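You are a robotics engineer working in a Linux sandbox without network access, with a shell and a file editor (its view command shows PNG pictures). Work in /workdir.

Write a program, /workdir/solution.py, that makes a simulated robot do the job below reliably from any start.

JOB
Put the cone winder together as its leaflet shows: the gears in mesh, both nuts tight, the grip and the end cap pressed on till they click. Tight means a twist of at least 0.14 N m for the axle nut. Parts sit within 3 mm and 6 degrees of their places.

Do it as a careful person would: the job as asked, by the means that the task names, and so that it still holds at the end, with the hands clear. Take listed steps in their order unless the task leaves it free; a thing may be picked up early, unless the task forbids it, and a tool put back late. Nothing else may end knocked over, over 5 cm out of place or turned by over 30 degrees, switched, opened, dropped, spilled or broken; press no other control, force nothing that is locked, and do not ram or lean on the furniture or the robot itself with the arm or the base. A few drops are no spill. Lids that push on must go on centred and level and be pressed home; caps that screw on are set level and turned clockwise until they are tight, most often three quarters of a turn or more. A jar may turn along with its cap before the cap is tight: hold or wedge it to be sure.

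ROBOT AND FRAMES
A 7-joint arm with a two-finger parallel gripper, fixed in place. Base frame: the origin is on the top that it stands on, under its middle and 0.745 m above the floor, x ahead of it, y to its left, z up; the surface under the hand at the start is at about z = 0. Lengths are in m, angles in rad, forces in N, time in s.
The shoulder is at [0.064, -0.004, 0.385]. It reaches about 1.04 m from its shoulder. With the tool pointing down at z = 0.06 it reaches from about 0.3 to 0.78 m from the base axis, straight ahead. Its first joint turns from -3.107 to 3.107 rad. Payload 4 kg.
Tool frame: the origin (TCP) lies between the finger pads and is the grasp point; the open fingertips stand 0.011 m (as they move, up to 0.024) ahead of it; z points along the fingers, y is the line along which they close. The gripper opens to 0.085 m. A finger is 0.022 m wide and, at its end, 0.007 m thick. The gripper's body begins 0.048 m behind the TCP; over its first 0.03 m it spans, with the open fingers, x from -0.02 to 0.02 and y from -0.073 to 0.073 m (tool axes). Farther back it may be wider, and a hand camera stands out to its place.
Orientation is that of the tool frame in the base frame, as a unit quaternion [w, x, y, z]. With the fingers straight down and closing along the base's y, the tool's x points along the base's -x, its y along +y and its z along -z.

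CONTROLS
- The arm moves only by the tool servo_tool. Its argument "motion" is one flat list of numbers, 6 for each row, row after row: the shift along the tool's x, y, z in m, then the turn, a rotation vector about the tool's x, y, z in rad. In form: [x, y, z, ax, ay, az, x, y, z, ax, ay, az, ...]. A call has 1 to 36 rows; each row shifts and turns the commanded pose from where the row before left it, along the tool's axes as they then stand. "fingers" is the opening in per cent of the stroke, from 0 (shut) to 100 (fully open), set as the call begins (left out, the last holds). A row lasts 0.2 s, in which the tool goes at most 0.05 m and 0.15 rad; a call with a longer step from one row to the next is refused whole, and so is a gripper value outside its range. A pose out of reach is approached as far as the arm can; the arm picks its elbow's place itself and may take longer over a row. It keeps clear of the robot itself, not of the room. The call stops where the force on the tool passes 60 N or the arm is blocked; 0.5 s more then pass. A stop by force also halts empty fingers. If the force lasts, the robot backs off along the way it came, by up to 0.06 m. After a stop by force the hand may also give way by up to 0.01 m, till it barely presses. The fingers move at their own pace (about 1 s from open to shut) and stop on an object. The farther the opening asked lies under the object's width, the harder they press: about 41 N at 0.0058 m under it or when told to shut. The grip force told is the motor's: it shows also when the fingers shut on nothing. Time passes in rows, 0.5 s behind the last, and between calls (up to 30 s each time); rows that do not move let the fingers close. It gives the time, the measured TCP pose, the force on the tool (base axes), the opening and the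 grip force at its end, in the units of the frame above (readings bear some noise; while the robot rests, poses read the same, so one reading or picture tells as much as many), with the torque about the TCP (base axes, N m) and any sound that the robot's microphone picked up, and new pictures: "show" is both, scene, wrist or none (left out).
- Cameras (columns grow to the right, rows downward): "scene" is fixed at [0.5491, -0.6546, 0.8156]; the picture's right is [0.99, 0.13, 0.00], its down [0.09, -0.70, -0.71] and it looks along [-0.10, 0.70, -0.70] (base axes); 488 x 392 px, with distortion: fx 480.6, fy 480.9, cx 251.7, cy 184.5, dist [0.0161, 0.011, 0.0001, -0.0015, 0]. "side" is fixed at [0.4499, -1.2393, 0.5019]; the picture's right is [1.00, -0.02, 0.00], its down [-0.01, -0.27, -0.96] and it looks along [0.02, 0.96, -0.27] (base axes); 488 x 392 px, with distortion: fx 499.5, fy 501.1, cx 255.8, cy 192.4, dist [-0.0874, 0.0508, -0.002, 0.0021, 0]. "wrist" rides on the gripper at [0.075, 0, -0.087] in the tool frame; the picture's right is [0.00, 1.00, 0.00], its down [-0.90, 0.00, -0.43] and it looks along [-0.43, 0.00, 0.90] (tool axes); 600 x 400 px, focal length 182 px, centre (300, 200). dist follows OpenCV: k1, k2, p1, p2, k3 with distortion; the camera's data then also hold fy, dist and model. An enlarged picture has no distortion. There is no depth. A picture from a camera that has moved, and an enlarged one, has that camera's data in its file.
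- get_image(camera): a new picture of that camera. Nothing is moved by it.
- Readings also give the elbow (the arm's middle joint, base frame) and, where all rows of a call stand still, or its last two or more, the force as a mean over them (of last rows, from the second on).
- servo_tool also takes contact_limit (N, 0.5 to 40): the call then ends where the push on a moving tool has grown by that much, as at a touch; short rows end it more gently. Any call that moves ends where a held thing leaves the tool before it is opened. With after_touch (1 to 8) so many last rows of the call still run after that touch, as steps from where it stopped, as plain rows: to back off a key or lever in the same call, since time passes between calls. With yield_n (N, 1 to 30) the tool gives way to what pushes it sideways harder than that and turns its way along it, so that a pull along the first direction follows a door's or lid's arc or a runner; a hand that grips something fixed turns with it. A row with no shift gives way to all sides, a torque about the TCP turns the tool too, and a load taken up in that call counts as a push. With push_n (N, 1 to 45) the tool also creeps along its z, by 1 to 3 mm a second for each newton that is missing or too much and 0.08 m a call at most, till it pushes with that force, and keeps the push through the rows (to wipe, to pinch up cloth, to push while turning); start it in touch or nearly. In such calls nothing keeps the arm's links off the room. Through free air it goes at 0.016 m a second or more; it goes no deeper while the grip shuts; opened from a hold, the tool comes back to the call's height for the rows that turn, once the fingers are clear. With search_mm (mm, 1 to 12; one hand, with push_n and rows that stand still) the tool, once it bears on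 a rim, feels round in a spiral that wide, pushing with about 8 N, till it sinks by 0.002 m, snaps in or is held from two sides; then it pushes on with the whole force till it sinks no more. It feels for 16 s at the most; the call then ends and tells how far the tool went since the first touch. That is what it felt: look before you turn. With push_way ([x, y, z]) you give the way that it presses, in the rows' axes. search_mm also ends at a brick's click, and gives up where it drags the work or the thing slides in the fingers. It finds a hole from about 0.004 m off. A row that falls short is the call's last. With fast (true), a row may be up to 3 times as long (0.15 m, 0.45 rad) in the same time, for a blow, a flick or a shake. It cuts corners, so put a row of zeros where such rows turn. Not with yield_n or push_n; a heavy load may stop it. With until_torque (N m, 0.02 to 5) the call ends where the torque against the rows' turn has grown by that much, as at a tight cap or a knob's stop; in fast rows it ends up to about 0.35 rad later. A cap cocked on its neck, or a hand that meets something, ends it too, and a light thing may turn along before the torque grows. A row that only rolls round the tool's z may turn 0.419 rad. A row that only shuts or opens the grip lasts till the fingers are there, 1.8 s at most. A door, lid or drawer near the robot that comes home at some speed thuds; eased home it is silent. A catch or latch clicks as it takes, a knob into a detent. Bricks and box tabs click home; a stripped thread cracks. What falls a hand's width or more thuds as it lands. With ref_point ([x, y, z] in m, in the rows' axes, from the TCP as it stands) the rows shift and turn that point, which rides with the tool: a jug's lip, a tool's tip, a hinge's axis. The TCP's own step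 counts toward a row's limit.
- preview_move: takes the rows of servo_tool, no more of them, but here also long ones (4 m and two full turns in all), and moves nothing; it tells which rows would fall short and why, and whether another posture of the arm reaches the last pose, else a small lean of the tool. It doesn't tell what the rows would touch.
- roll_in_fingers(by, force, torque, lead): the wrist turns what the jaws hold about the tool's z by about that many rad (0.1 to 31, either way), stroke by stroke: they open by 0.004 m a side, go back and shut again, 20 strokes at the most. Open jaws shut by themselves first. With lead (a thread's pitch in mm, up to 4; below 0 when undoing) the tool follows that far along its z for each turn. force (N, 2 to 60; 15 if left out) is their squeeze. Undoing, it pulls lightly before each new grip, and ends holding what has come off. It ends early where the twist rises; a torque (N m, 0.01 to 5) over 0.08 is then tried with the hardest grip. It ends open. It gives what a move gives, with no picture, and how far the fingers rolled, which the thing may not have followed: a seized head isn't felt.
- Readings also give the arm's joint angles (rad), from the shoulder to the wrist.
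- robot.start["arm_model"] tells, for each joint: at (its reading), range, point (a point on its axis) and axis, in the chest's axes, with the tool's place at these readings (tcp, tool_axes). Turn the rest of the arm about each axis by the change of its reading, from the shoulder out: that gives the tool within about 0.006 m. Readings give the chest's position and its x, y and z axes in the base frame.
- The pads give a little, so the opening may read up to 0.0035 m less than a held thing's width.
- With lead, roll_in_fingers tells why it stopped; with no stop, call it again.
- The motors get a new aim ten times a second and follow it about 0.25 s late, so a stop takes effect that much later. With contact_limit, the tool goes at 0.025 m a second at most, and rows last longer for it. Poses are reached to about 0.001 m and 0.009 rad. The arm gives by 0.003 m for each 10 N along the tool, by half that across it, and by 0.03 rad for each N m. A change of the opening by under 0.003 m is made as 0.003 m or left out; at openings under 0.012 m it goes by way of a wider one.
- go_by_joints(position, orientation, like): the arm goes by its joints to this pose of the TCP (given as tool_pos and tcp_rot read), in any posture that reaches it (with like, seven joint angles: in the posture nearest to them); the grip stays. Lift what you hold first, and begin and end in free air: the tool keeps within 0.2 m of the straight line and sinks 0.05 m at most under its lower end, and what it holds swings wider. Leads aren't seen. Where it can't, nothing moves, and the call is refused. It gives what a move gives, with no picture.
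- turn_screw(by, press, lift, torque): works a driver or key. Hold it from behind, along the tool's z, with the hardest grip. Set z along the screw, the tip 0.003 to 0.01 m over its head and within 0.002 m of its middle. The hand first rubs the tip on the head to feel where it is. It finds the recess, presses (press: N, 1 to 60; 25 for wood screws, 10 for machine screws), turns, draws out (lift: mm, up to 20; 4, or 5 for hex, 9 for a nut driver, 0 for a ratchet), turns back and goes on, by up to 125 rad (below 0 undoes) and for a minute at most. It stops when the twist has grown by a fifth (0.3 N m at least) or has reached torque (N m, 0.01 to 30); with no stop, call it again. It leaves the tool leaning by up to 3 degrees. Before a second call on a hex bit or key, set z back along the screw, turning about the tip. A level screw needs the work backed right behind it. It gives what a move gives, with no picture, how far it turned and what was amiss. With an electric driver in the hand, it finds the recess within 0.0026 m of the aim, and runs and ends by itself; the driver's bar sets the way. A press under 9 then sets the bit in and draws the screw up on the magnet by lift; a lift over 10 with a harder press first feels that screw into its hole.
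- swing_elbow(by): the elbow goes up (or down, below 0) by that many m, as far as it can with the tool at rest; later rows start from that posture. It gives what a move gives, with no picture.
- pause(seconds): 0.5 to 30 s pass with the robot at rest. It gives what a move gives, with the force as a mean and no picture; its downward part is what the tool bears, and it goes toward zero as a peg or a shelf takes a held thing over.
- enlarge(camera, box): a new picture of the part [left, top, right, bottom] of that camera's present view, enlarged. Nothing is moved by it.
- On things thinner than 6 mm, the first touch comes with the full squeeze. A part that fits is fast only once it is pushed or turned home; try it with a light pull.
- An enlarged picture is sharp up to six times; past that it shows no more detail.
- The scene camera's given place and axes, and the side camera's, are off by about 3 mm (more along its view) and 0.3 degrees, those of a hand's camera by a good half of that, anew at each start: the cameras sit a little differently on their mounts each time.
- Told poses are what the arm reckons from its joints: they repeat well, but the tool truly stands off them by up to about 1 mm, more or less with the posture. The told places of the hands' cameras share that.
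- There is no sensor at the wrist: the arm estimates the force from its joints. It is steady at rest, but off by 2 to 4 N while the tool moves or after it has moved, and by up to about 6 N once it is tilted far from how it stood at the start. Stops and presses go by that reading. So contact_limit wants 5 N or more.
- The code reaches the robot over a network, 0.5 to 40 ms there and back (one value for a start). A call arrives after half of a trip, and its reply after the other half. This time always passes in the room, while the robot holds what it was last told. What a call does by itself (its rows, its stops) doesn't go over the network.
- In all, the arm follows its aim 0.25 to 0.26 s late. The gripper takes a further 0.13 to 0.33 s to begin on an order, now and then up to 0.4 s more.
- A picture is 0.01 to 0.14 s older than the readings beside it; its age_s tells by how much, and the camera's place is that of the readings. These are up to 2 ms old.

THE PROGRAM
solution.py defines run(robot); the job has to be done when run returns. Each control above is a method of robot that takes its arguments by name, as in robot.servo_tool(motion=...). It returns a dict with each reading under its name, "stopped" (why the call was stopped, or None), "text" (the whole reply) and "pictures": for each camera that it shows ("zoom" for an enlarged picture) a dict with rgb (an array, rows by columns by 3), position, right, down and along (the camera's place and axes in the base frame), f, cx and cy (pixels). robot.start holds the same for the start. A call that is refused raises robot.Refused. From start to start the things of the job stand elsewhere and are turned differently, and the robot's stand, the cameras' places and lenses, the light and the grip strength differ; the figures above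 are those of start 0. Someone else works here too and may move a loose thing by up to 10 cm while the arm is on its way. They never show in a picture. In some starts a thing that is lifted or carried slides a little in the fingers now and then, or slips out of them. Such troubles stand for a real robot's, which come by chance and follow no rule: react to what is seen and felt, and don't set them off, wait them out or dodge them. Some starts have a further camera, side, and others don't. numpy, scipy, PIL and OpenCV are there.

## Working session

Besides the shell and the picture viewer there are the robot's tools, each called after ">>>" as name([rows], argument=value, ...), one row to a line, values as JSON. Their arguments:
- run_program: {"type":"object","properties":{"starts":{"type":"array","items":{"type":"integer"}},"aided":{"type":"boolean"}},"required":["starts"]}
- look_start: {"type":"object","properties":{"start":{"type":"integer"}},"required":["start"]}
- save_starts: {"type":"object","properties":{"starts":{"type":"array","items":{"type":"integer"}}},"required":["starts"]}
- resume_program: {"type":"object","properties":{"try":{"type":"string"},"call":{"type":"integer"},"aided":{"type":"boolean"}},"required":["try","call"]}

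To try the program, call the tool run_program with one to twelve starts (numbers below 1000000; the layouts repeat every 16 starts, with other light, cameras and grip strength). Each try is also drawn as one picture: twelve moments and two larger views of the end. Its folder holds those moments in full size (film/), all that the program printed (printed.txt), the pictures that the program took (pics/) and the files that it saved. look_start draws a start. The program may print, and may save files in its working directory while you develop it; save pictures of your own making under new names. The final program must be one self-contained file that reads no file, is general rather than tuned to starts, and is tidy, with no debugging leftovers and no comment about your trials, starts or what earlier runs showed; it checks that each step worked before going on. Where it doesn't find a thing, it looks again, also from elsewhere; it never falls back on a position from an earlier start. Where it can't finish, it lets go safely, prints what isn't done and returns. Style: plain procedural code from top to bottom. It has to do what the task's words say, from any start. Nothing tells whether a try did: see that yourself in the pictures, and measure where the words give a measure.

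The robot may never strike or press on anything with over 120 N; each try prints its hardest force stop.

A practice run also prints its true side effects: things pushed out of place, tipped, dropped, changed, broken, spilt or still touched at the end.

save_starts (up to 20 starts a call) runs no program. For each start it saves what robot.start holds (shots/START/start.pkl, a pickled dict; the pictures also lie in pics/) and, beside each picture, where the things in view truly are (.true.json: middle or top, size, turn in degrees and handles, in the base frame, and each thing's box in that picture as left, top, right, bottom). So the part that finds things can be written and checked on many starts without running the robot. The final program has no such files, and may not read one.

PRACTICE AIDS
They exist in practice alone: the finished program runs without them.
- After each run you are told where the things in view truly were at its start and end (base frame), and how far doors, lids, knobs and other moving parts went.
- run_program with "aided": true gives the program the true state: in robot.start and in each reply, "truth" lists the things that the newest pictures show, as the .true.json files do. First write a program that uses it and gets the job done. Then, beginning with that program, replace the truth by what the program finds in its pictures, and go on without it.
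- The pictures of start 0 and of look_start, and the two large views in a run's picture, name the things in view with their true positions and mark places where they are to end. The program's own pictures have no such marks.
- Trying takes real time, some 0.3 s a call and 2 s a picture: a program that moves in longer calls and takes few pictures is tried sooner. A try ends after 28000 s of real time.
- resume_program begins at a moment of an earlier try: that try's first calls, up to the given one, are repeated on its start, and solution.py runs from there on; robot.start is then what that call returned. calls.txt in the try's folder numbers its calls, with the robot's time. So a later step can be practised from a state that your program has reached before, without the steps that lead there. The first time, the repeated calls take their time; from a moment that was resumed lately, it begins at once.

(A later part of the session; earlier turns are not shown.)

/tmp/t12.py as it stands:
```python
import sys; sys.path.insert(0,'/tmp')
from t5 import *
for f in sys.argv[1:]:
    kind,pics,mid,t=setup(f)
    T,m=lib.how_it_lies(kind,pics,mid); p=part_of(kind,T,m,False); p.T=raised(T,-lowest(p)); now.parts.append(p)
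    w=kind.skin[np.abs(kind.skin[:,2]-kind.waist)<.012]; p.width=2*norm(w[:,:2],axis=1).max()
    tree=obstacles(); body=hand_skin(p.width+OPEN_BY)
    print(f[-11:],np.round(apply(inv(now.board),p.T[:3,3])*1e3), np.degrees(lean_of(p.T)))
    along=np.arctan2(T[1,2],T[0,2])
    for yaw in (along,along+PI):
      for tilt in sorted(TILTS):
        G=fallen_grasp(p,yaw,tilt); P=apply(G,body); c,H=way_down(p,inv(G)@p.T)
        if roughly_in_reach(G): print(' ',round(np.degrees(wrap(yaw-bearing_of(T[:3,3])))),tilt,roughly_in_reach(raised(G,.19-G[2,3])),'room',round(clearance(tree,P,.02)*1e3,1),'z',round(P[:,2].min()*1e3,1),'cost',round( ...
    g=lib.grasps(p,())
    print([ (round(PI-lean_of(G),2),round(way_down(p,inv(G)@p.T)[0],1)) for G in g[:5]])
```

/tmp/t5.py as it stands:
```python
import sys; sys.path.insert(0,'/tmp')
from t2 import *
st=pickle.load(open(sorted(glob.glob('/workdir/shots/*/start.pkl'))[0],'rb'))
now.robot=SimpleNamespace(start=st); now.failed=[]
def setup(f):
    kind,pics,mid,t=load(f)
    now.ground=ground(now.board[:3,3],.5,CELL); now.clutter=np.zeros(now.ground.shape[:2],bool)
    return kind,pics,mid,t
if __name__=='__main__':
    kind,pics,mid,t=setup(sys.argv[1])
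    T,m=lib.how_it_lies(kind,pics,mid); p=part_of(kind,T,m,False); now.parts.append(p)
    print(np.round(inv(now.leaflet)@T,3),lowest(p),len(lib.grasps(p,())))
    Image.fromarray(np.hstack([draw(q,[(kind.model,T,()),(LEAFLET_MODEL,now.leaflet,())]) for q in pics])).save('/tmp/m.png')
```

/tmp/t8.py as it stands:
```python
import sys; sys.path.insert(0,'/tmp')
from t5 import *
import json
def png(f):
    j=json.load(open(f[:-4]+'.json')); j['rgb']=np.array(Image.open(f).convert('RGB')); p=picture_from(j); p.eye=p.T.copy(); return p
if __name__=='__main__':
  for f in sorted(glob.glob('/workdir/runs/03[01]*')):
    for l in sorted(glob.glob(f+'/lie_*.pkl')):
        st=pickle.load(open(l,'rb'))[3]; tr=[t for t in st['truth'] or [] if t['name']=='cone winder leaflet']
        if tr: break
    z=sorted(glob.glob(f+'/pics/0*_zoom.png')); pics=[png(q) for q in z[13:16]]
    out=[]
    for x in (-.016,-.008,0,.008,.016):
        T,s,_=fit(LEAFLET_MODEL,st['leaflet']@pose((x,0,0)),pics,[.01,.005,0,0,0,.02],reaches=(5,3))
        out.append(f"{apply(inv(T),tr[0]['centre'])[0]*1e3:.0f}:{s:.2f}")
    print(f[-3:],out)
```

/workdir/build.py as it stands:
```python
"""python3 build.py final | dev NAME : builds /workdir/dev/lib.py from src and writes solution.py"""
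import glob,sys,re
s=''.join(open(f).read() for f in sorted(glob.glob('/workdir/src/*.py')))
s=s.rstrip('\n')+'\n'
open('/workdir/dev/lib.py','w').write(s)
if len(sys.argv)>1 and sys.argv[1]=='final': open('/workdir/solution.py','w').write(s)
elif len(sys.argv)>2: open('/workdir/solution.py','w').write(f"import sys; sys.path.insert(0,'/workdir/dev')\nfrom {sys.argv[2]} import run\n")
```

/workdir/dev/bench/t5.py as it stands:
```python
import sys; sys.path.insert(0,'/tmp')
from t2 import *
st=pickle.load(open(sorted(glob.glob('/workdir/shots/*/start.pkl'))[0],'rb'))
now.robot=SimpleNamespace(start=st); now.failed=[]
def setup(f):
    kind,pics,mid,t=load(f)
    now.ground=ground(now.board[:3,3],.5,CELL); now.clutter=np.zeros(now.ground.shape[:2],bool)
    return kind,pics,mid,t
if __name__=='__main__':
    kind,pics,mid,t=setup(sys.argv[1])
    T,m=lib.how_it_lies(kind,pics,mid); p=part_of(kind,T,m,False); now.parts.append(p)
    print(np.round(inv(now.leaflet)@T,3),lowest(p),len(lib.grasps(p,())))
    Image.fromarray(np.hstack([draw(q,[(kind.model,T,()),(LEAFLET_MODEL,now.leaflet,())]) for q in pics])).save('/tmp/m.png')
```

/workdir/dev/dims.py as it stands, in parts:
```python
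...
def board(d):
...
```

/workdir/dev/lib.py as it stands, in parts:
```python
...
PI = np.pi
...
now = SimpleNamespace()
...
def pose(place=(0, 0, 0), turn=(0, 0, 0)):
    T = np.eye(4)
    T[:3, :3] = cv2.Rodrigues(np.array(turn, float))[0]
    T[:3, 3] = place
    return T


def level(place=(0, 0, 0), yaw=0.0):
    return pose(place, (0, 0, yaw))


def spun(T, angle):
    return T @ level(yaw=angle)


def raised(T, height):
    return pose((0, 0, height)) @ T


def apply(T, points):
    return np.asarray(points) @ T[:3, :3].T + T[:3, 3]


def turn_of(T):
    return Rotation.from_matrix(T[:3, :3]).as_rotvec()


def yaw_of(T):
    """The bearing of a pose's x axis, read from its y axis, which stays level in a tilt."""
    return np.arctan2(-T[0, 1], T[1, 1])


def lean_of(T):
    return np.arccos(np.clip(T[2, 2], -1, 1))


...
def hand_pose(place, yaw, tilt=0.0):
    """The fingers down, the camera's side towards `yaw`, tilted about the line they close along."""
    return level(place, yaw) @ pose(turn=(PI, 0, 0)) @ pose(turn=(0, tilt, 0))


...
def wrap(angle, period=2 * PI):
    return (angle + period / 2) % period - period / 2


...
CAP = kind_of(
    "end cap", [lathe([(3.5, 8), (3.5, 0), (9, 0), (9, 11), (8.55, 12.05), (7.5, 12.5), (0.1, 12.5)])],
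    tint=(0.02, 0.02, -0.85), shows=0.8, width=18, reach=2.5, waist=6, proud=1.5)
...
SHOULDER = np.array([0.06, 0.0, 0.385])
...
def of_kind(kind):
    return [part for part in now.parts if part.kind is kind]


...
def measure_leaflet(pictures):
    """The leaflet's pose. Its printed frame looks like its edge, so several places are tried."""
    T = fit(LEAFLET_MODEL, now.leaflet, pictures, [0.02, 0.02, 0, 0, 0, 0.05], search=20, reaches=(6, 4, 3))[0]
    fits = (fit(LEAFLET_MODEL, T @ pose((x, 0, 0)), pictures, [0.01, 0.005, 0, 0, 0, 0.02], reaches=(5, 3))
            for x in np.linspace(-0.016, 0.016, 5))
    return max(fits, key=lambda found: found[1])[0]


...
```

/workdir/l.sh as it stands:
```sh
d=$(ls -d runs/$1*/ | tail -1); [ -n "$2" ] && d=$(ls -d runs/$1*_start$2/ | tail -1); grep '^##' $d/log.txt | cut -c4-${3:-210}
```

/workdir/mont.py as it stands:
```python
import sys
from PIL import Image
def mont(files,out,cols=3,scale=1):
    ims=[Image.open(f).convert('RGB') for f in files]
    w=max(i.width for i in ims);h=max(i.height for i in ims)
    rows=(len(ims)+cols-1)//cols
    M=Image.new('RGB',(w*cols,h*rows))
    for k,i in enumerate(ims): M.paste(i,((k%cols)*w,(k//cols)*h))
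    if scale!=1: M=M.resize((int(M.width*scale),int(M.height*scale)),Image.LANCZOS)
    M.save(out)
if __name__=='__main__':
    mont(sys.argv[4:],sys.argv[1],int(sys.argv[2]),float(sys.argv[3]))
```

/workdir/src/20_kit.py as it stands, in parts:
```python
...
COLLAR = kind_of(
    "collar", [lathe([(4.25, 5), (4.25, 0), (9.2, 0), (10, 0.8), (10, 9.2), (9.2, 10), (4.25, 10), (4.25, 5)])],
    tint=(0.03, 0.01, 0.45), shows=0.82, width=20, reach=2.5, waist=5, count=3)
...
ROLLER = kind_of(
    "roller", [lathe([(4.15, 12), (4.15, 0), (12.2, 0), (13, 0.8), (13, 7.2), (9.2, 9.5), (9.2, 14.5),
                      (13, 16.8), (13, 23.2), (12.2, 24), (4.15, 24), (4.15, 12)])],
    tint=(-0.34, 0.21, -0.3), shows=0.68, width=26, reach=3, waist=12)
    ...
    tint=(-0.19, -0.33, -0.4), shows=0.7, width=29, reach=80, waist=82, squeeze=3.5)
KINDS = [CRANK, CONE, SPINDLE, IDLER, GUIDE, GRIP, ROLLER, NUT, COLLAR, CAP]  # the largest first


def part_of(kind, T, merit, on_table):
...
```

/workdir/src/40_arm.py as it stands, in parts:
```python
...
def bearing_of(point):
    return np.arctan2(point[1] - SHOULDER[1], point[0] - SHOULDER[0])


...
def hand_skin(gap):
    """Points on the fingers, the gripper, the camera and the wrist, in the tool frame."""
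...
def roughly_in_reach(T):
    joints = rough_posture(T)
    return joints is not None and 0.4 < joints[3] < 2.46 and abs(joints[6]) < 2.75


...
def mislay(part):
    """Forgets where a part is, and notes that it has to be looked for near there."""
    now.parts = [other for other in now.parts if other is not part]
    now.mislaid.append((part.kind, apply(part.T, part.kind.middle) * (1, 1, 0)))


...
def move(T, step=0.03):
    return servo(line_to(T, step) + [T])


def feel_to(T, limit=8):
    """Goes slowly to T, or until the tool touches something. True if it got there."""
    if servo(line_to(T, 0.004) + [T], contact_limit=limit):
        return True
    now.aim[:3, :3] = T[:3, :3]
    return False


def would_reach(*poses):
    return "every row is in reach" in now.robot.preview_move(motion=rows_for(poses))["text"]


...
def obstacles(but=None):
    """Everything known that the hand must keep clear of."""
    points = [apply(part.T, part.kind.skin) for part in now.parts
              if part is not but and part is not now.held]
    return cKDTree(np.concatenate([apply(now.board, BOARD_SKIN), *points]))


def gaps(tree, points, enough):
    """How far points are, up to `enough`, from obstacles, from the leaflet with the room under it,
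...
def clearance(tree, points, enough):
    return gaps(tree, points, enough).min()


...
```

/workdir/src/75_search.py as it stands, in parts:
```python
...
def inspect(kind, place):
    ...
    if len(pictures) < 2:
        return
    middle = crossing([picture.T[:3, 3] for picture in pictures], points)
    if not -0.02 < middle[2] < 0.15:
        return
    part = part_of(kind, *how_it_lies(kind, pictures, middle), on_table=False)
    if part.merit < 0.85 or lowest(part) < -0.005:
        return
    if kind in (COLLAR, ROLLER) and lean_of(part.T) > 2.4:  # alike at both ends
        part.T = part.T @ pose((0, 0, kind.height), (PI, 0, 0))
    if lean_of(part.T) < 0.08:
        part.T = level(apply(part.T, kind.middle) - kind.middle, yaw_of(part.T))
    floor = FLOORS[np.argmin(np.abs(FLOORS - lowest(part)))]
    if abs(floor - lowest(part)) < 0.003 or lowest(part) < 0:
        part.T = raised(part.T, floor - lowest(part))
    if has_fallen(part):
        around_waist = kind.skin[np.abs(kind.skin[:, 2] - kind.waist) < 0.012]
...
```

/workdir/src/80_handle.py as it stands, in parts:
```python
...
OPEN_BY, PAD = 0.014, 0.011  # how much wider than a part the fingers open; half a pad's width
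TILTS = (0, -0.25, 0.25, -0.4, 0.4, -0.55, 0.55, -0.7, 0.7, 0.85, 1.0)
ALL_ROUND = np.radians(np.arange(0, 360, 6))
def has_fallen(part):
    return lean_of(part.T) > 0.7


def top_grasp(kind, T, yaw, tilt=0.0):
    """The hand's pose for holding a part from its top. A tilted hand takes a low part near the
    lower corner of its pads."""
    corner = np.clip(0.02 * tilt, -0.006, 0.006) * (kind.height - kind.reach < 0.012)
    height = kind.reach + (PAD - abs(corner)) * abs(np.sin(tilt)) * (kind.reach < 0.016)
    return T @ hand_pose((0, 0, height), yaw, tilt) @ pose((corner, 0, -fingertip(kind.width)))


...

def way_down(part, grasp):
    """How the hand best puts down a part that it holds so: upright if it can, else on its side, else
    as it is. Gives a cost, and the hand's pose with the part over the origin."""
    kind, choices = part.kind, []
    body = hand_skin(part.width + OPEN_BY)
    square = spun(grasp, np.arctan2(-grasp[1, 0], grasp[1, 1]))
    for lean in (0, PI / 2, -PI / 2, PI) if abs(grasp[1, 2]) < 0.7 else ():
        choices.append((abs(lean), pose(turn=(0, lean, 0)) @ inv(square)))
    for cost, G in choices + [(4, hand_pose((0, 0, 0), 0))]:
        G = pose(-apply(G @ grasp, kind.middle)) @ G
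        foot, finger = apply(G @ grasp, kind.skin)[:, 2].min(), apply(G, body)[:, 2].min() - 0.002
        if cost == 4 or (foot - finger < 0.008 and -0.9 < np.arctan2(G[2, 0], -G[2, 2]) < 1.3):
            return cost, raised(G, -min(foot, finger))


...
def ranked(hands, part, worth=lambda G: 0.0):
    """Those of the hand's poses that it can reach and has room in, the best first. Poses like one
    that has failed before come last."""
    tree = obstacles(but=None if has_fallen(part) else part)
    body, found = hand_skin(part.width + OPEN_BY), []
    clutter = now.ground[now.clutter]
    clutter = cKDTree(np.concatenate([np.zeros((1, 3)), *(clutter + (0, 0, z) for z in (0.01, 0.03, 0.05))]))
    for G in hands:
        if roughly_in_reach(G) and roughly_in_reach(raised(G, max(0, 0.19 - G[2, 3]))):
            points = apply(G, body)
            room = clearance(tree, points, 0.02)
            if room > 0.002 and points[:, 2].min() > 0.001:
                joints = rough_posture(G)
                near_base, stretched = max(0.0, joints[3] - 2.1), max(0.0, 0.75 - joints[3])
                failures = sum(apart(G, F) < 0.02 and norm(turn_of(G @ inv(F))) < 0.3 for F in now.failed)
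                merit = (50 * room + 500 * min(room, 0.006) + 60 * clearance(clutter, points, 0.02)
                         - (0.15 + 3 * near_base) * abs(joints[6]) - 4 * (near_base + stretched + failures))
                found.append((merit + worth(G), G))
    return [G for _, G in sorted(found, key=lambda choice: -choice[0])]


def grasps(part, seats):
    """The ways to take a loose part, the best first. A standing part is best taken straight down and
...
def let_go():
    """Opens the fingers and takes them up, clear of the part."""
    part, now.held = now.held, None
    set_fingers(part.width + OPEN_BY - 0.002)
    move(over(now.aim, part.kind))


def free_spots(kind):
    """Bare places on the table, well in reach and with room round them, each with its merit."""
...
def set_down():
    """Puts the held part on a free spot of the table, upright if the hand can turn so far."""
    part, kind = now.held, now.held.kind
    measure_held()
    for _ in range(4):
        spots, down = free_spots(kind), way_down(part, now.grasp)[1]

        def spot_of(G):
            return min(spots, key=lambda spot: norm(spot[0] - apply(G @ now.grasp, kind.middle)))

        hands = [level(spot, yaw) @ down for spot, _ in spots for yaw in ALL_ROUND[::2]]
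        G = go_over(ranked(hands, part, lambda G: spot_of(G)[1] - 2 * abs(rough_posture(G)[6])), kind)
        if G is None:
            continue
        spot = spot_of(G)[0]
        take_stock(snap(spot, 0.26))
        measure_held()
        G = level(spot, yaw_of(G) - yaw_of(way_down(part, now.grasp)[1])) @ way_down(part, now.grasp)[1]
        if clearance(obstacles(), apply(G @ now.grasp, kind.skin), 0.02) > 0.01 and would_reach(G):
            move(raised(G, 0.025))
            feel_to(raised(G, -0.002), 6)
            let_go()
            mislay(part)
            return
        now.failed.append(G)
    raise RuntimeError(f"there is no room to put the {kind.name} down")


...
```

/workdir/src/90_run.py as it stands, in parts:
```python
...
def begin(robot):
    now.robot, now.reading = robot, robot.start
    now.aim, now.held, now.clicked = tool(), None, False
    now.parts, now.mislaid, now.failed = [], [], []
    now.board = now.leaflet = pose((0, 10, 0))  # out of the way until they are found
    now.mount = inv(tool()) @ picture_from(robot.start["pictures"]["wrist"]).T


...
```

```bash
cd /workdir && python3 - <<'EOF'
def sub(f,a,b):
    s=open(f).read(); assert s.count(a)==1,(f,a[:60],s.count(a)); open(f,'w').write(s.replace(a,b))
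sub('src/80_handle.py','''    kind, choices = part.kind, []
    body = hand_skin(part.width + OPEN_BY)
    square = spun(grasp, np.arctan2(-grasp[1, 0], grasp[1, 1]))
    for lean in (0, PI / 2, -PI / 2, PI) if abs(grasp[1, 2]) < 0.7 else ():
        choices.append((abs(lean), pose(turn=(0, lean, 0)) @ inv(square)))
    for cost, G in choices + [(4, hand_pose((0, 0, 0), 0))]:''','''    kind, body = part.kind, hand_skin(part.width + OPEN_BY)
    square = spun(grasp, np.arctan2(-grasp[1, 0], grasp[1, 1]))
    leans = [(0, 0), (1.5, PI / 2), (1.5, -PI / 2), (0 if kind in REVERSIBLE else 3, PI)]
    choices = [(cost, pose(turn=(0, lean, 0)) @ inv(square)) for cost, lean in sorted(leans)]
    for cost, G in choices * int(abs(grasp[1, 2]) < 0.7) + [(4, hand_pose((0, 0, 0), 0))]:''')
sub('src/80_handle.py','foot - finger < 0.008','foot - finger < 0.011')
sub('src/80_handle.py','''        if clearance(obstacles(), apply(G @ now.grasp, kind.skin), 0.02) > 0.01 and would_reach(G):
            move(raised(G, 0.025))
            feel_to(raised(G, -0.002), 6)
            let_go()
            mislay(part)
            return
        now.failed.append(G)
''','''        now.tried.append(G)
        if clearance(obstacles(), apply(G @ now.grasp, kind.skin), 0.02) > 0.01 and would_reach(G):
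            move(raised(G, 0.025))
            feel_to(raised(G, -0.002), 6)
            let_go()
            mislay(part)
            return
''')
s=open('src/80_handle.py').read().replace('now.failed','now.tried').replace('''Poses like one
    that has failed before come last.''','''Poses like one
    that has been tried before come last.''').replace('failures = sum(','repeats = sum(').replace('stretched + failures','stretched + repeats'); open('src/80_handle.py','w').write(s)
sub('src/90_run.py','now.failed','now.tried')
sub('src/75_search.py','if kind in (COLLAR, ROLLER) and lean_of(part.T) > 2.4:  # alike at both ends','if kind in REVERSIBLE and lean_of(part.T) > 2.4:')
sub('src/20_kit.py','''# the largest first
''','''# the largest first
REVERSIBLE = (COLLAR, ROLLER)
''')
EOF
sed -i 's/now.failed/now.tried/' /tmp/t5.py dev/bench/t5.py; python3 build.py dev inject; python3 /tmp/t12.py runs/031_start148/lie_036.pkl | tail -1
python3 st.py 031_start152 400 | sed 's/REFUSED go_by_joints {} it found no way there; nothing moved; /R;/g' | cut -c1-3000 | tail -4; grep -h 'STEP' runs/031_start152/log.txt | tr '\n' ' '
```

```text
[(np.float64(0.55), 0), (np.float64(0.0), 1.5), (np.float64(0.0), 1.5), (np.float64(0.25), 1.5), (np.float64(0.4), 1.5)]
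  DROPPED crank gear [-241, -35, 142] to ([-241, -35, 18], 0); 491:lies(crank) lean 0.0 m 1.52 [0.2, 0.9, -0.7] tilt 0 #47; 544:held(idler ) 0.69 (-1.0, -0.1, -0.4) (-0.1, -4.1, 1.2); 545:search(idler ); 602:LOST; 
  DROPPED nut [-107, -121, 131] to ([-109, -117, 7], 0); 619:lies(nut) lean 0.0 m 1.35 [0.7, 0.8, -0.1] tilt 0 #65; 675:LOST; 
  DROPPED grip [168, -97, 136] to ([159, -116, 10], 86); 689:lies(grip) lean 88.1 m 1.40 [0.4, -0.2, -2.1] tilt 86 #74; 707:held(grip) 0.72 (1.3, -0.3, -1.1) (0.1, 3.1, 0.0); 729:held(grip) 0.78 (-1.5, -0.1, 2.3) (0.2, -1.0, -0.0); 734:set_down; 747:lies(grip) lean 85.5 m 1.50 [-0.1, -0.3, -1.2] tilt 86 #81; 762:held(grip) 0.65 (-0.0, -0.2, -2.1) (-0.3, 2.3, 0.0); 764:held(grip) 0.8 (-0.1, -0.5, 1.9) (5.0, -3.3, -0.2); 775:set_down; 787:lies(grip) lean 86.5 m 1.51 [0.2, -0.3, -1.0] tilt 86 #87; 815:set_down; 827:lies(grip) lean 86.3 m 1.51 [0.8, -0.4, -0.8] tilt 86 #93; 855:set_down; 867:lies(grip) lean 86.4 m 1.50 [0.3, 0.2, -0.6] tilt 86 #99; 895:set_down; 907:lies(grip) lean 93.3 m 1.37 [-0.5, 0.5, -3.2] tilt 86 #105; 924:held(grip) 0.72 (-0.8, -0.3, 10.4) (-3.8, -19.8, 0.7); 935:set_down; 947:lies(grip) lean 93.7 m 1.32 [0.5, 0.5, 0.1] tilt 86 #111; 962:held(grip) 0.65 (-2.2, -0.5, 13.9) (0.1, -23.8, -0.0); 975:set_down; 987:lies(grip) lean 85.9 m 1.50 [0.6, 0.4, -1.0] tilt 86 #117; 1021:set_down; 1035:lies(grip) lean 0.0 m 1.34 [0.1, 0.0, -1.4] tilt 0 #123; 1095:held(spindl) 0.6 (-0.3, -0.2, -0.0) (0.2, -0.1, -5.5); 1124:LOST; 
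  DROPPED roller [12, -105, 133] to ([12, -103, 12], 0); 1138:lies(roller) lean 180.0 m 1.36 [0.4, 0.5, -0.5] tilt 0 #139; 1170:go_over(end ca)=F; 1170:pick_up(end ca)=F; 1175:go_over(end ca)=F; 1175:pick_up(end ca)=F; 1180:go_over(end ca)=F; 1180:pick_up(end ca)=F; 1206:set_down; 1206:make_room; 1218:lies(yarn) lean 98.9 m 0.56 [-126.9, -46.4, 7.3] tilt 0 #151; 1218:inspect(yarn)=no; 1226:lies(yarn) lean 0.0 m 1.34 [0.1, 0.4, -0.7] tilt 0 #152; 1232:go_over(end ca)=F; 1232:pick_up(end ca)=F; 1237:go_over(end ca)=F; 1237:pick_up(end ca)=F; 1242:go_over(end ca)=F; 1242:pick_up(end ca)=F; 1242:make_room; 1247:go_over(end ca)=F; 1247:pick_up(end ca)=F; 1252:go_over(end ca)=F; 1252:pick_up(end ca)=F; 1257:go_over(end ca)=F; 1257:pick_up(end ca)=F; 1257:make_room; 1262:go_over(end ca)=F; 1262:pick_up(end ca)=F; 1267:go_over(end ca)=F; 1267:pick_up(end ca)=F; 1272:go_over(end ca)=F; 1272:pick_up(end ca)=F; 1272:make_room; 1277:go_over(end ca)=F; 1277:pick_up(end ca)=F; 1282:go_over(end ca)=F; 1282:pick_up(end ca)=F; 1287:go_over(end ca)=F; 1287:pick_up(end ca)=F; 1287:make_room; 1292:go_over(end ca)=F; 1292:pick_up(end ca)=F; 1297:go_over(end ca)=F; 1297:pick_up(end ca)=F; 1302:go_over(end ca)=F; 1302:pick_up(end ca)=F; 1302:make_room; 1307:go_over(end ca)=F; 1307:pick_up(end ca)=F; 1312:go_over(end ca)=F; 1312:pick_up(end ca)=F; 1317:go_over(end ca)=F; 1317:pick_up(end ca)=F; 1317:make_room; 1322:go_over(end ca)=F; 1322:pick_up(end ca)=F; 1327:go_over(end ca)=F; 1327:pick_up(end ca)=F; 1332:go_over(end ca)=F; 1332:pick_up(end ca)=F; 1332:make_room
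## STEP 0 done collar on axle 1 False 26 ## STEP 0 done collar on axle 2 True 209 ## STEP 0 done collar on axle 3 True 180 ## STEP 0 done crank gear True 58 ## STEP 0 done idler gear False 31 ## STEP 0 done nut on axle 1 False 38 ## STEP 0 done nut on axle 2 True 71 ## STEP 0 done grip True 423 ## STEP 0 done spindle False 29 ## STEP 0 done roller True 55 ## STEP 0 done end cap True 168 
```

```bash
cd /workdir && ./l.sh 031 152 200 | awk '$1>=689 && $1<=1036' | grep -E 'go_over|how_it|measure_held' | sed 's/measure_held -> True/held/; s/how_it_lies.*->/lies/' | cut -c1-170
```

```text
689 1589 lies ('T[226.5, -604.6, 11.3] yaw 156.0 lean 88.1', 1.3954) low 1.3 TRUE-d [0.4, -0.2, -2.1] yaw -119.0 tilt 86 dbg 74
703 1614 go_over [18] grip -> T[180.9, -583.2, 28.1] yaw 156.0 lean 139.9
707 1619 held score 0.72 grasp [28.0, -0.2, 44.8] d [1.3, -0.3, -1.1] [0.1, 3.1, 0.0] TRUE-d [-0.4, -1.5, -1.2] yaw -119.0 tilt 85 dbg 77
709 1621 held score 0.75 grasp [28.1, 0.0, 44.5] d [0.1, 0.2, -0.3] [0.1, 0.2, 0.0] TRUE-d [-0.2, -1.6, -1.0] yaw -118.0 tilt 85 dbg 78
718 1636 go_over [146] grip -> T[143.2, -397.2, 49.7] yaw 84.0 lean 128.5
720 1636 held score 0.68 grasp [28.6, 0.1, 44.0] d [0.6, 0.0, -0.5] [-0.0, 1.4, 0.0] TRUE-d [0.4, 0.9, -0.0] yaw 130.0 tilt 6 dbg 79
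727 1650 go_over [179] grip -> T[122.4, -455.2, 29.0] yaw 96.1 lean 142.8
729 1650 held score 0.78 grasp [27.1, -0.1, 46.3] d [-1.5, -0.1, 2.3] [0.2, -1.0, -0.0] TRUE-d [-0.8, -1.5, 0.5] yaw 179.0 tilt 83 dbg 80
747 1680 lies ('T[125.6, -504.5, 9.4] yaw 96.0 lean 85.5', 1.4993) low 1.0 TRUE-d [-0.1, -0.3, -1.2] yaw -179.0 tilt 86 dbg 81
758 1699 go_over [56] grip -> T[122.3, -467.9, 29.5] yaw 96.0 lean 180.0
762 1704 held score 0.65 grasp [36.7, -0.3, 19.1] d [-0.0, -0.2, -2.1] [-0.3, 2.3, 0.0] TRUE-d [-0.8, -0.3, -1.3] yaw -179.0 tilt 85 dbg 84
764 1706 held score 0.8 grasp [36.6, -0.7, 21.0] d [-0.1, -0.5, 1.9] [5.0, -3.3, -0.2] TRUE-d [-0.6, -0.7, -0.7] yaw -179.0 tilt 85 dbg 85
768 1710 go_over [334] grip -> T[123.1, -466.2, 28.6] yaw 95.5 lean 174.6
770 1710 held score 0.79 grasp [36.6, -0.6, 21.9] d [0.1, 0.2, 0.9] [0.2, -0.3, 0.0] TRUE-d [-0.7, -0.5, 0.2] yaw -174.0 tilt 91 dbg 86
787 1738 lies ('T[126.2, -505.5, 9.5] yaw 95.9 lean 86.5', 1.5057) low 0.5 TRUE-d [0.2, -0.3, -1.0] yaw -179.0 tilt 86 dbg 87
798 1755 go_over [55] grip -> T[122.8, -468.3, 29.5] yaw 95.9 lean 180.0
802 1761 held score 0.66 grasp [37.3, -0.3, 19.9] d [0.0, -0.3, -0.7] [-0.3, 1.0, -0.0] TRUE-d [-0.3, -0.8, -0.8] yaw -179.0 tilt 85 dbg 90
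804 1762 held score 0.74 grasp [37.3, -0.3, 19.5] d [0.0, -0.0, -0.4] [-0.3, 0.4, -0.0] TRUE-d [-0.9, 0.1, -0.4] yaw -179.0 tilt 85 dbg 91
808 1766 go_over [347] grip -> T[123.3, -466.7, 29.5] yaw 95.9 lean 178.2
810 1766 held score 0.75 grasp [37.3, -0.7, 19.5] d [0.0, -0.3, 0.0] [-0.1, -0.3, 0.0] TRUE-d [-1.2, -1.0, -0.2] yaw -177.0 tilt 87 dbg 92
827 1793 lies ('T[126.0, -505.4, 9.2] yaw 96.5 lean 86.3', 1.5109) low 0.4 TRUE-d [0.8, -0.4, -0.8] yaw -178.0 tilt 86 dbg 93
838 1812 go_over [57] grip -> T[122.4, -468.4, 29.5] yaw 96.5 lean 180.0
842 1818 held score 0.64 grasp [37.3, -0.4, 19.6] d [0.1, -0.4, -1.1] [0.5, 1.7, -0.0] TRUE-d [-0.4, -0.7, -0.8] yaw -178.0 tilt 86 dbg 96
844 1819 held score 0.75 grasp [37.3, -0.3, 19.2] d [-0.0, 0.1, -0.5] [0.1, 0.3, -0.0] TRUE-d [-0.8, -0.6, -0.4] yaw -178.0 tilt 85 dbg 97
848 1823 go_over [328] grip -> T[123.3, -466.7, 29.3] yaw 96.1 lean 178.3
850 1823 held score 0.79 grasp [37.3, -0.1, 19.1] d [0.0, 0.1, -0.1] [0.1, -0.4, 0.0] TRUE-d [-0.1, -0.7, -0.9] yaw -177.0 tilt 87 dbg 98
867 1850 lies ('T[126.0, -505.0, 9.1] yaw 95.5 lean 86.4', 1.503) low 0.2 TRUE-d [0.3, 0.2, -0.6] yaw -179.0 tilt 86 dbg 99
878 1868 go_over [54] grip -> T[122.9, -467.7, 29.5] yaw 95.5 lean 180.0
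882 1873 held score 0.65 grasp [37.3, -0.4, 19.7] d [0.1, -0.4, -0.7] [0.9, 1.0, -0.0] TRUE-d [-0.8, -0.4, -0.7] yaw -179.0 tilt 86 dbg 102
884 1875 held score 0.77 grasp [37.3, -0.4, 19.7] d [0.0, 0.0, 0.0] [0.1, 0.2, -0.0] TRUE-d [-0.4, -1.2, -0.7] yaw -179.0 tilt 85 dbg 103
888 1879 go_over [328] grip -> T[123.2, -466.5, 29.4] yaw 96.1 lean 177.6
890 1879 held score 0.78 grasp [37.3, -0.2, 19.5] d [0.0, 0.1, -0.2] [0.3, -0.1, -0.0] TRUE-d [-0.8, -0.4, -0.0] yaw -176.0 tilt 88 dbg 104
907 1906 lies ('T[128.2, -505.2, 14.6] yaw 98.7 lean 93.3', 1.3747) low 1.2 TRUE-d [-0.5, 0.5, -3.2] yaw -178.0 tilt 86 dbg 105
918 1924 go_over [61] grip -> T[122.5, -468.3, 29.5] yaw 98.7 lean 180.0
922 1930 held score 0.44 grasp [37.0, 1.0, 16.2] d [0.0, 0.9, 0.2] [0.4, -0.2, -0.0] TRUE-d [0.0, 0.2, -1.9] yaw -178.0 tilt 85 dbg 108
924 1932 held score 0.72 grasp [36.2, 0.6, 26.5] d [-0.8, -0.3, 10.4] [-3.8, -19.8, 0.7] TRUE-d [-1.0, 0.5, 0.8] yaw -178.0 tilt 85 dbg 109
928 1937 go_over [284] grip -> T[122.8, -457.3, 27.2] yaw 97.2 lean 163.5
930 1937 held score 0.74 grasp [35.9, 0.7, 27.4] d [-0.2, 0.0, 0.9] [-0.8, -0.9, 0.0] TRUE-d [-0.6, -0.1, 1.5] yaw -165.0 tilt 101 dbg 110
947 1965 lies ('T[126.5, -503.3, 11.5] yaw 97.2 lean 93.7', 1.3196) low -2.1 TRUE-d [0.5, 0.5, 0.1] yaw 180.0 tilt 86 dbg 111
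958 1984 go_over [63] grip -> T[122.8, -465.9, 29.5] yaw 97.2 lean 180.0
962 1989 held score 0.65 grasp [34.4, -0.5, 29.9] d [-2.2, -0.5, 13.9] [0.1, -23.8, -0.0] TRUE-d [-1.3, -1.0, 2.0] yaw -179.0 tilt 85 dbg 114
964 1991 held score 0.73 grasp [34.4, -0.3, 30.0] d [0.0, 0.2, 0.0] [-0.7, -0.0, -0.0] TRUE-d [-0.6, -1.2, 2.8] yaw -179.0 tilt 85 dbg 115
968 1997 go_over [265] grip -> T[122.7, -461.9, 27.4] yaw 96.1 lean 159.6
970 1997 held score 0.74 grasp [34.3, -0.5, 30.0] d [-0.1, -0.2, 0.0] [-0.2, 0.0, 0.0] TRUE-d [-1.2, -0.6, 1.9] yaw -162.0 tilt 105 dbg 116
987 2026 lies ('T[123.8, -509.3, 9.3] yaw 93.3 lean 85.9', 1.4981) low 0.7 TRUE-d [0.6, 0.4, -1.0] yaw 179.0 tilt 86 dbg 117
1000 2049 go_over [55] grip -> T[122.3, -458.0, 28.1] yaw 93.3 lean 139.9
1004 2055 held score 0.7 grasp [25.4, -0.9, 47.1] d [0.1, -0.8, 0.2] [0.5, 0.2, 0.0] TRUE-d [-1.5, -0.5, -0.1] yaw 179.0 tilt 85 dbg 120
1006 2057 held score 0.77 grasp [25.8, -0.7, 46.8] d [0.4, 0.2, -0.2] [0.2, 0.9, 0.0] TRUE-d [-1.3, -0.8, 0.2] yaw 179.0 tilt 85 dbg 121
1014 2071 go_over [169] grip -> T[126.5, -431.6, 50.8] yaw 96.0 lean 133.0
1016 2071 held score 0.74 grasp [26.1, -0.6, 47.0] d [0.3, 0.1, 0.1] [0.2, 0.8, -0.0] TRUE-d [0.4, -0.6, -0.1] yaw 140.0 tilt 1 dbg 122
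1035 2102 lies ('T[123.9, -415.0, 1.4] yaw -0.0 lean 0.0', 1.3367) low 1.4 TRUE-d [0.1, 0.0, -1.4] yaw 140.0 tilt 0 dbg 123
```

```bash
cd /workdir && python3 - <<'EOF'
def sub(f,a,b):
    s=open(f).read(); assert s.count(a)==1,(f,a[:60],s.count(a)); open(f,'w').write(s.replace(a,b))
sub('src/80_handle.py','def way_down(part, grasp):','def way_down(part, grasp, most_tilt=1.3):')
sub('src/80_handle.py','''        if cost == 4 or (foot - finger < 0.011 and -0.9 < np.arctan2(G[2, 0], -G[2, 2]) < 1.3):''',
'''        tilt = np.arctan2(G[2, 0], -G[2, 2])
        if cost == 4 or (foot - finger < 0.009 * most_tilt and -0.7 * most_tilt < tilt < most_tilt):''')
sub('src/80_handle.py','''        spots, down = free_spots(kind), way_down(part, now.grasp)[1]
''','''        spots, down = free_spots(kind), way_down(part, now.grasp, 1.4)[1]
''')
sub('src/80_handle.py','''        G = level(spot, yaw_of(G) - yaw_of(way_down(part, now.grasp)[1])) @ way_down(part, now.grasp)[1]
        now.tried.append(G)
        if clearance(obstacles(), apply(G @ now.grasp, kind.skin), 0.02) > 0.01 and would_reach(G):
''','''        now.tried.append(G)
        down = way_down(part, now.grasp, 1.5)[1]
        G = level(spot, yaw_of(G) - yaw_of(down)) @ down
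        room = clearance(obstacles(), apply(G @ now.grasp, kind.skin), 0.02)
        if room > 0.01 and norm(turn_of(G @ inv(now.aim))) < 0.3 and would_reach(G):
''')
EOF
python3 build.py dev inject
cat > /tmp/t6.py <<'EOF'
import sys; sys.path.insert(0,'/tmp')
from t8 import *
kind,pics,mid,t=setup('/workdir/runs/031_start152/lie_152.pkl')
z=sorted(glob.glob('/workdir/runs/031_start152/pics/0*_zoom.png')); pics=[png(q) for q in z[13:16]]
old=now.leaflet; now.leaflet=now.board@pose((0,.148,0)); now.leaflet=lib.measure_leaflet(pics); print((inv(old)@now.leaflet)[:3,3])
cap=of_kind(CAP)[0]; tree=obstacles(but=cap); print(apply(inv(now.leaflet),cap.T[:3,3]), bearing_of(cap.T[:3,3])-yaw_of(now.leaflet), norm((cap.T[:3,3]-SHOULDER)[:2]))
for op in (.014,.008):
 body=hand_skin(cap.width+op)
 for roll in (0,):
  for tilt in TILTS:
    res=[]
    for yaw in ALL_ROUND:
        G=top_grasp(CAP,cap.T,yaw,tilt)
        if roughly_in_reach(G):
            P=apply(G,body); g=gaps(tree,P,.02); res.append((round(g.min()*1e3,1),int((g<.002).sum()),round(np.degrees(wrap(yaw+yaw_of(cap.T)-bearing_of(cap.T[:3,3])))),roughly_in_reach(raised(G,max(0,.19-G[2,3]))),np.round(body[np.argmin(g)]*1e3).tolist(),round(P[:,2].min()*1e3,1)))
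    res.sort(key=lambda r:(-r[0],r[1]))
    res=[r for r in res if r[3] and r[0]>.5]
    if res: print(op,roll,tilt,len(res),[(float(r[0]),r[2],r[4]) for r in res[:2]])
print(len(lib.grasps(cap,())))
EOF
python3 /tmp/t6.py
```

```text
[-0.00716093  0.00144375  0.        ]
[2.38587628e-01 2.45258380e-03 1.82145965e-17] 0.5480765430221146 0.7857626747840063
0.014 0 -0.7 1 [(0.7, -122, [-11.0, 29.0, 17.0])]
0.014 0 0.7 1 [(0.7, 58, [11.0, -29.0, 17.0])]
0.014 0 0.85 3 [(2.7, 58, [11.0, -26.0, 20.0]), (1.2, 52, [11.0, -29.0, 17.0])]
0.014 0 1.0 3 [(4.2, 58, [11.0, -26.0, 20.0]), (3.3, 52, [0.0, -26.0, 20.0])]
0.008 0 -0.4 3 [(2.7, -134, [6.0, 26.0, 17.0]), (1.8, -140, [11.0, 26.0, 17.0])]
0.008 0 0.4 3 [(2.7, 46, [-6.0, -26.0, 17.0]), (1.8, 40, [-11.0, -26.0, 17.0])]
0.008 0 -0.55 6 [(3.0, -128, [0.0, 26.0, 17.0]), (2.7, -134, [6.0, 26.0, 17.0])]
0.008 0 0.55 6 [(3.0, 52, [0.0, -26.0, 17.0]), (2.7, 58, [11.0, -26.0, 13.0])]
0.008 0 -0.7 6 [(3.3, -128, [-6.0, 26.0, 17.0]), (2.9, -134, [6.0, 26.0, 17.0])]
0.008 0 0.7 6 [(3.3, 52, [6.0, -26.0, 17.0]), (2.9, 46, [-6.0, -26.0, 17.0])]
0.008 0 0.85 5 [(4.2, 58, [11.0, -26.0, 17.0]), (3.6, 52, [11.0, -26.0, 17.0])]
0.008 0 1.0 5 [(6.3, 58, [11.0, -23.0, 21.0]), (4.9, 52, [11.0, -26.0, 17.0])]
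3
```

```bash
cd /workdir && for r in 027_start8 028_start120 029_start136; do echo $r; grep '^##' runs/$r/log.txt | grep -E 'end cap' | cut -c4-190 | head -14; tail -3 runs/$r/printed.txt | cut -c1-200; done
```

```text
027_start8
346 809 find end cap [320.0, -434.9, 0.0] -> end cap
352 818 measure_part end cap -> True T[480.0, -665.1, 0.0] yaw -0.0 lean 0.0 TRUE-d [-1.0, 0.1, 0.7] yaw -5.0 tilt 0 dbg 43
356 823 go_over [2] end cap -> T[472.3, -665.1, 29.1] yaw -0.0 lean 148.5
359 828 pick_up end cap [60] -> False
359 828 find end cap [472.0, -664.1, 0.0] -> end cap
365 831 measure_part end cap -> True T[479.9, -665.0, 0.0] yaw -0.0 lean 0.0 TRUE-d [-0.9, 0.0, 0.7] yaw -5.0 tilt 0 dbg 44
369 837 go_over [2] end cap -> T[472.3, -665.0, 29.1] yaw -0.0 lean 148.5
372 842 pick_up end cap [60] -> False
372 842 find end cap [472.0, -664.6, 0.0] -> end cap
378 845 measure_part end cap -> True T[480.0, -665.1, -0.0] yaw -0.0 lean 0.0 TRUE-d [-1.0, 0.1, 0.8] yaw -5.0 tilt 0 dbg 45
382 860 go_over [4] end cap -> T[473.0, -662.0, 29.1] yaw 156.0 lean 148.5
385 864 pick_up end cap [60] -> False
385 864 find end cap [473.8, -660.9, 0.0] -> end cap
391 868 measure_part end cap -> True T[478.9, -664.9, -0.0] yaw -0.0 lean 0.0 TRUE-d [0.1, -0.1, 0.8] yaw -5.0 tilt 0 dbg 46
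The cone winder is put together.
calls 529 sim 1047.0 real 991
028_start120
331 802 find end cap [320.3, -434.7, 0.0] -> end cap
337 808 measure_part end cap -> True T[479.7, -664.7, -0.0] yaw -0.0 lean 0.0 TRUE-d [0.3, -0.3, 0.8] yaw -5.0 tilt 0 dbg 43
337 808 go_over [0] end cap -> None
337 808 pick_up end cap [60] -> False
337 808 find end cap [469.9, -659.4, 0.0] -> end cap
343 819 measure_part end cap -> True T[480.3, -664.8, -0.0] yaw -0.0 lean 0.0 TRUE-d [-0.3, -0.2, 0.8] yaw -5.0 tilt 0 dbg 44
346 828 go_over [2] end cap -> T[470.7, -659.2, 28.3] yaw 150.0 lean 139.9
350 834 pick_up end cap [60] -> False
350 834 find end cap [472.1, -657.2, 0.0] -> end cap
356 838 measure_part end cap -> True T[479.8, -664.6, -0.0] yaw -0.0 lean 0.0 TRUE-d [0.2, -0.4, 0.8] yaw -5.0 tilt 0 dbg 45
360 854 go_over [1] end cap -> T[472.2, -664.6, 29.1] yaw -0.0 lean 148.5
366 862 pick_up end cap [60] -> True
373 874 go_over [47] end cap -> T[184.8, -377.8, 32.3] yaw 83.9 lean 149.3
LOST 373 end cap T[184.7, -378.0, 149.6] yaw 84.1 lean 149.2 board [-56.5, -135.6, 149.6]
LOST 373 end cap 149.6
Not done: the end cap could not be fitted.
calls 516 sim 1170.0 real 1047
029_start136
LOST 112 collar 158.7
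Stopped: the grip could not be fitted. Not done: grip, spindle, roller, end cap, yarn guide, cone.
calls 1175 sim 2403.1 real 1677
```

```bash
cd /workdir && grep -n 'OPEN_BY' src/*.py | cut -c1-170; python3 st.py 031_start150 400 | sed 's/REFUSED go_by_joints {} it found no way there; nothing moved; /R;/g' | cut -c1-1800 | tail -5; grep -h 'STEP' runs/031_start150/log.txt | cut -c16- | tr '\n' ';'
```

```text
src/80_handle.py:5:OPEN_BY, PAD = 0.014, 0.011  # how much wider than a part the fingers open; half a pad's width
src/80_handle.py:48:    kind, body = part.kind, hand_skin(part.width + OPEN_BY)
src/80_handle.py:69:    body, found = hand_skin(part.width + OPEN_BY), []
src/80_handle.py:95:        hands += [G for G in askew if width_between_pads(part, G) < part.width + OPEN_BY - 0.004]
src/80_handle.py:99:    tree, body = obstacles(but=part), hand_skin(part.width + OPEN_BY)
src/80_handle.py:154:    set_fingers(part.width + OPEN_BY)
src/80_handle.py:171:        set_fingers(part.width + OPEN_BY)
src/80_handle.py:212:    set_fingers(part.width + OPEN_BY - 0.002)
src/85_fit.py:153:    set_fingers(part.width + OPEN_BY)
src/85_fit.py:160:    set_fingers(NUT.width + OPEN_BY)
src/85_fit.py:169:        set_fingers(NUT.width + OPEN_BY - 0.002)
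  DROPPED idler gear [-111, 55, 142] to ([-90, 106, 12], 0); 243:lies(idler) lean 0.0 m 1.86 [0.1, -1.4, 1.1] tilt 0 #27; 288:LOST; 
  DROPPED nut [-251, 40, 133] to ([-250, 40, 7], 0); R;302:lies(nut) lean 0.0 m 1.28 [1.1, -1.2, 1.0] tilt 0 #35; 399:LOST; 
  DROPPED grip [-113, -207, 138] to ([-113, -207, 24], 0); 413:lies(grip) lean 0.0 m 1.48 [-0.7, -1.2, -0.0] tilt 0 #50; 444:set_down; 456:lies(grip) lean 0.0 m 1.45 [-0.8, -1.6, -0.3] tilt 0 #56; 572:LOST; 
  DROPPED end cap [-13, 96, 154] to ([-86, 85, 7], 0); 580:go_over(end ca)=F; 580:pick_up(end ca)=F; 585:go_over(end ca)=F; 585:pick_up(end ca)=F; 590:measure_loose(end ca)=F; 590:pick_up(end ca)=F; 616:set_down; 616:make_room; 628:lies(cone) lean 0.0 m 1.47 [-0.3, -1.1, 0.2] tilt 0 #83; 633:measure_loose(end ca)=F; 633:pick_up(end ca)=F; 647:lies(end) lean 84.3 m 0.48 [-184.7, 218.8, -2.1] tilt 0 #85; 647:inspect(end)=no; 661:lies(end) lean 80.8 m 0.68 [14.6, 141.5, 13.5] tilt 0 #86; 661:inspect(end)=no; 675:lies(end) lean 94.2 m 0.73 [-137.4, 141.8, 2.9] tilt 0 #87; 675:inspect(end)=no; 680:measure_loose(end ca)=F; 680:pick_up(end ca)=F; 694:lies(end) lean 83.9 m 0.50 [-185.3, 219.5, -3.4] tilt 0 #89; 694:inspect(end)=no; 708:lies(end) lean 85.0 m 0.65 [49.4, 142.4, -1.5] tilt 0 #90; 708:inspect(end)=no; 722:lies(end) lean 94.2 m 0.72 [-47.1, 141.7, 0.6] tilt 0 #91; 722:inspect(end)=no; 739:lies(end) lean 100.6 m 0.58 [-139.7, 140.9, 1.6] tilt 0 #92; 739:inspect(end)=no; 747:lies(end) lean 96.5 m 0.41 [-347.2, 161.6, 1.2] tilt 0 #93; 747:inspect(end)=no; 758:inspect(end)=no; 769:lies(end) lean 0.0 m 1.38 [-0.2, -1.3, 0.9] tilt 0 #94; 789:held(end ca) 0.69 (1.0, 0.0, -0.1) (0.0, 9.6, 0.0); 824:LOST; 
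  DROPPED yarn guide [178, 97, 131] to ([178, 95, 53], 0); 838:lies(yarn) lean 0.0 m 1.53 [-0.3, -1.7, 0.1] tilt 0 #102
collar on axle 1 False 26;collar on axle 2 True 57;collar on axle 3 True 56;crank gear False 27;idler gear True 62;nut on axle 1 True 68;nut on axle 2 False 38;grip True 123;spindle False 29;roller False 26;end cap True 252;yarn guide True 56;cone False 26;
```

```bash
cd /workdir && python3 - <<'EOF'
import re
for f in ('src/80_handle.py','src/85_fit.py'):
    s=open(f).read()
    s=s.replace('OPEN_BY, PAD = 0.014, 0.011  # how much wider than a part the fingers open; half a pad\'s width','PAD = 0.011  # half the width of a finger pad')
    s=s.replace('part.width + OPEN_BY - 0.002','opening_for(part)').replace('NUT.width + OPEN_BY - 0.002','opening_for(nut)').replace('NUT.width + OPEN_BY','opening_for(nut)').replace('part.width + OPEN_BY','opening_for(part)')
    s=s.replace('''def top_grasp(''','''def opening_for(part):
    return part.width + (0.014 if has_fallen(part) else 0.0095)


def top_grasp(''')
    open(f,'w').write(s)
EOF
./l.sh 031 150 200 | awk '$1>=555 && $1<=795' | cut -c1-190 | head -50
```

```text
556 1137 measure_on_pin roller T[497.2, 290.8, 18.0] yaw -0.1 lean 0.0 -> True score 0.75 [0.7, -0.0, 0.7] 83.9 TRUE-d [-0.8, -0.8, -0.7] yaw 137.0 tilt 0 dbg 73
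556 1137 find roller -> roller T[497.8, 290.8, 18.7] yaw 83.8 lean 0.0
556 1137 find end cap -> end cap T[373.0, 416.8, -0.0] yaw -0.0 lean 0.0
562 1148 measure_loose end cap -> True T[373.0, 416.8, -0.0] yaw -0.0 lean 0.0 TRUE-d [0.0, -1.8, 0.8] yaw -52.0 tilt 0 dbg 74
565 1152 go_over [380] end cap -> T[373.0, 416.8, 27.0] yaw 90.0 lean 180.0
569 1157 measure_held -> True score 0.67 grasp [-0.0, -0.1, 26.4] d [-0.2, -0.1, -0.0] [-0.0, -1.3, 0.0] TRUE-d [-0.2, -1.9, 0.8] yaw -52.0 tilt 0 dbg 75
570 1159 pick_up end cap [60] -> True
572 1162 mislay end cap -> None
574 1163 find end cap -> end cap T[659.4, 420.6, 0.0] yaw -0.0 lean 0.0
580 1175 measure_loose end cap -> True T[658.3, 424.9, 0.0] yaw -0.0 lean 0.0 TRUE-d [-359.3, -18.9, 0.7] yaw -37.0 tilt 0 dbg 76
580 1175 go_over [0] end cap -> None
580 1175 pick_up end cap [60] -> False
580 1175 find end cap -> end cap T[658.3, 424.9, 0.0] yaw -0.0 lean 0.0
585 1182 measure_loose end cap -> True T[658.7, 422.5, 0.0] yaw -0.0 lean 0.0 TRUE-d [-359.7, -16.5, 0.7] yaw -37.0 tilt 0 dbg 77
585 1182 go_over [0] end cap -> None
585 1182 pick_up end cap [60] -> False
585 1182 find end cap -> end cap T[658.7, 422.5, 0.0] yaw -0.0 lean 0.0
590 1189 mislay end cap -> None
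590 1189 measure_loose end cap -> False T[658.5, 425.4, 0.0] yaw -0.0 lean 0.0 TRUE-d [-359.5, -19.4, 0.7] yaw -37.0 tilt 0 dbg 78
590 1189 pick_up end cap [60] -> False
595 1198 measure_loose cone -> True T[643.6, 418.6, 0.0] yaw -0.0 lean 0.0 TRUE-d [0.4, -0.6, -0.1] yaw 115.0 tilt 0 dbg 79
598 1205 go_over [229] cone -> T[638.8, 415.1, 103.1] yaw -144.0 lean 165.7
602 1210 measure_held -> True score 0.8 grasp [-19.0, -0.4, 101.6] d [0.2, -0.3, 0.1] [0.2, 0.2, -0.0] TRUE-d [0.3, -0.4, -0.1] yaw 115.0 tilt 0 dbg 80
603 1212 pick_up cone -> True
604 1212 measure_held -> True score 0.82 grasp [-18.9, -0.8, 101.9] d [0.2, -0.4, 0.3] [0.0, -0.0, 0.0] TRUE-d [0.7, -0.6, 0.5] yaw 115.0 tilt 0 dbg 81
609 1219 go_over [353] cone -> T[469.5, 163.1, 103.4] yaw -156.0 lean 166.0
611 1219 measure_held -> True score 0.84 grasp [-19.3, -0.3, 101.5] d [-0.5, 0.5, -0.4] [-0.0, -0.2, 0.0] TRUE-d [-0.4, 0.0, -0.7] yaw 104.0 tilt 0 dbg 82
616 1226 mislay cone -> None
616 1226 set_down -> None
616 1226 make_room end cap -> None
628 1245 how_it_lies cone [2] [474.1, 164.8, -4.3] -> ('T[476.3, 167.1, -0.3] yaw -0.0 lean 0.0', 1.4672) low -0.3 TRUE-d [-0.3, -1.1, 0.2] yaw 104.0 tilt 0 dbg 83
628 1245 inspect cone [482.0, 176.5, 20.0] -> None added
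628 1245 find end cap -> end cap T[466.7, 161.2, 0.0] yaw -0.0 lean 0.0
633 1258 mislay end cap -> None
633 1258 measure_loose end cap -> False T[468.9, 167.3, 0.0] yaw -0.0 lean 0.0 TRUE-d [-169.9, 238.7, 0.7] yaw -37.0 tilt 0 dbg 84
633 1258 pick_up end cap [60] -> False
647 1280 how_it_lies end cap [2] [484.0, 194.0, 1.9] -> ('T[487.6, 192.0, 8.5] yaw -129.3 lean 84.3', 0.4805) low -0.4 TRUE-d [-184.7, 218.8, -2.1] yaw -37.0 tilt 0 dbg 85
647 1280 inspect end cap [466.8, 164.4, 9.0] -> None no
661 1312 how_it_lies end cap [2] [266.7, 258.9, 0.0] -> ('T[284.3, 258.3, -7.5] yaw 89.9 lean 80.8', 0.6759) low -16.3 TRUE-d [14.6, 141.5, 13.5] yaw -37.0 tilt 0 dbg 86
661 1312 inspect end cap [260.8, 256.3, 9.0] -> None no
675 1351 how_it_lies end cap [2] [431.4, 257.6, 17.4] -> ('T[436.3, 258.0, 4.5] yaw 89.3 lean 94.2', 0.7308) low -5.2 TRUE-d [-137.4, 141.8, 2.9] yaw -37.0 tilt 0 dbg 87
675 1351 inspect end cap [428.7, 256.9, 9.0] -> None no
675 1351 find end cap -> end cap T[465.5, 163.4, 0.0] yaw -0.0 lean 0.0
680 1364 mislay end cap -> None
680 1364 measure_loose end cap -> False T[470.1, 166.7, 0.0] yaw -0.0 lean 0.0 TRUE-d [-171.1, 239.3, 0.7] yaw -37.0 tilt 0 dbg 88
680 1364 pick_up end cap [60] -> False
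694 1387 how_it_lies end cap [2] [483.9, 194.2, 2.5] -> ('T[488.0, 191.4, 9.7] yaw -127.4 lean 83.9', 0.4952) low 0.9 TRUE-d [-185.3, 219.5, -3.4] yaw -37.0 tilt 0 dbg 89
694 1387 inspect end cap [466.1, 162.2, 9.0] -> None no
708 1419 how_it_lies end cap [2] [257.5, 255.8, 30.2] -> ('T[249.1, 269.8, 8.0] yaw -85.4 lean 85.0', 0.648) low -0.9 TRUE-d [49.4, 142.4, -1.5] yaw -37.0 tilt 0 dbg 90
708 1419 inspect end cap [259.3, 256.7, 9.0] -> None no
```

```bash
cd /workdir && python3 mont.py /tmp/m.png 3 0.7 runs/031_start150/dbg_076.jpg runs/031_start150/dbg_084.jpg runs/031_start150/dbg_086.jpg runs/031_start150/dbg_087.jpg runs/031_start150/dbg_097.jpg runs/031_start149/dbg_108.jpg
```

```text
(no output)
```

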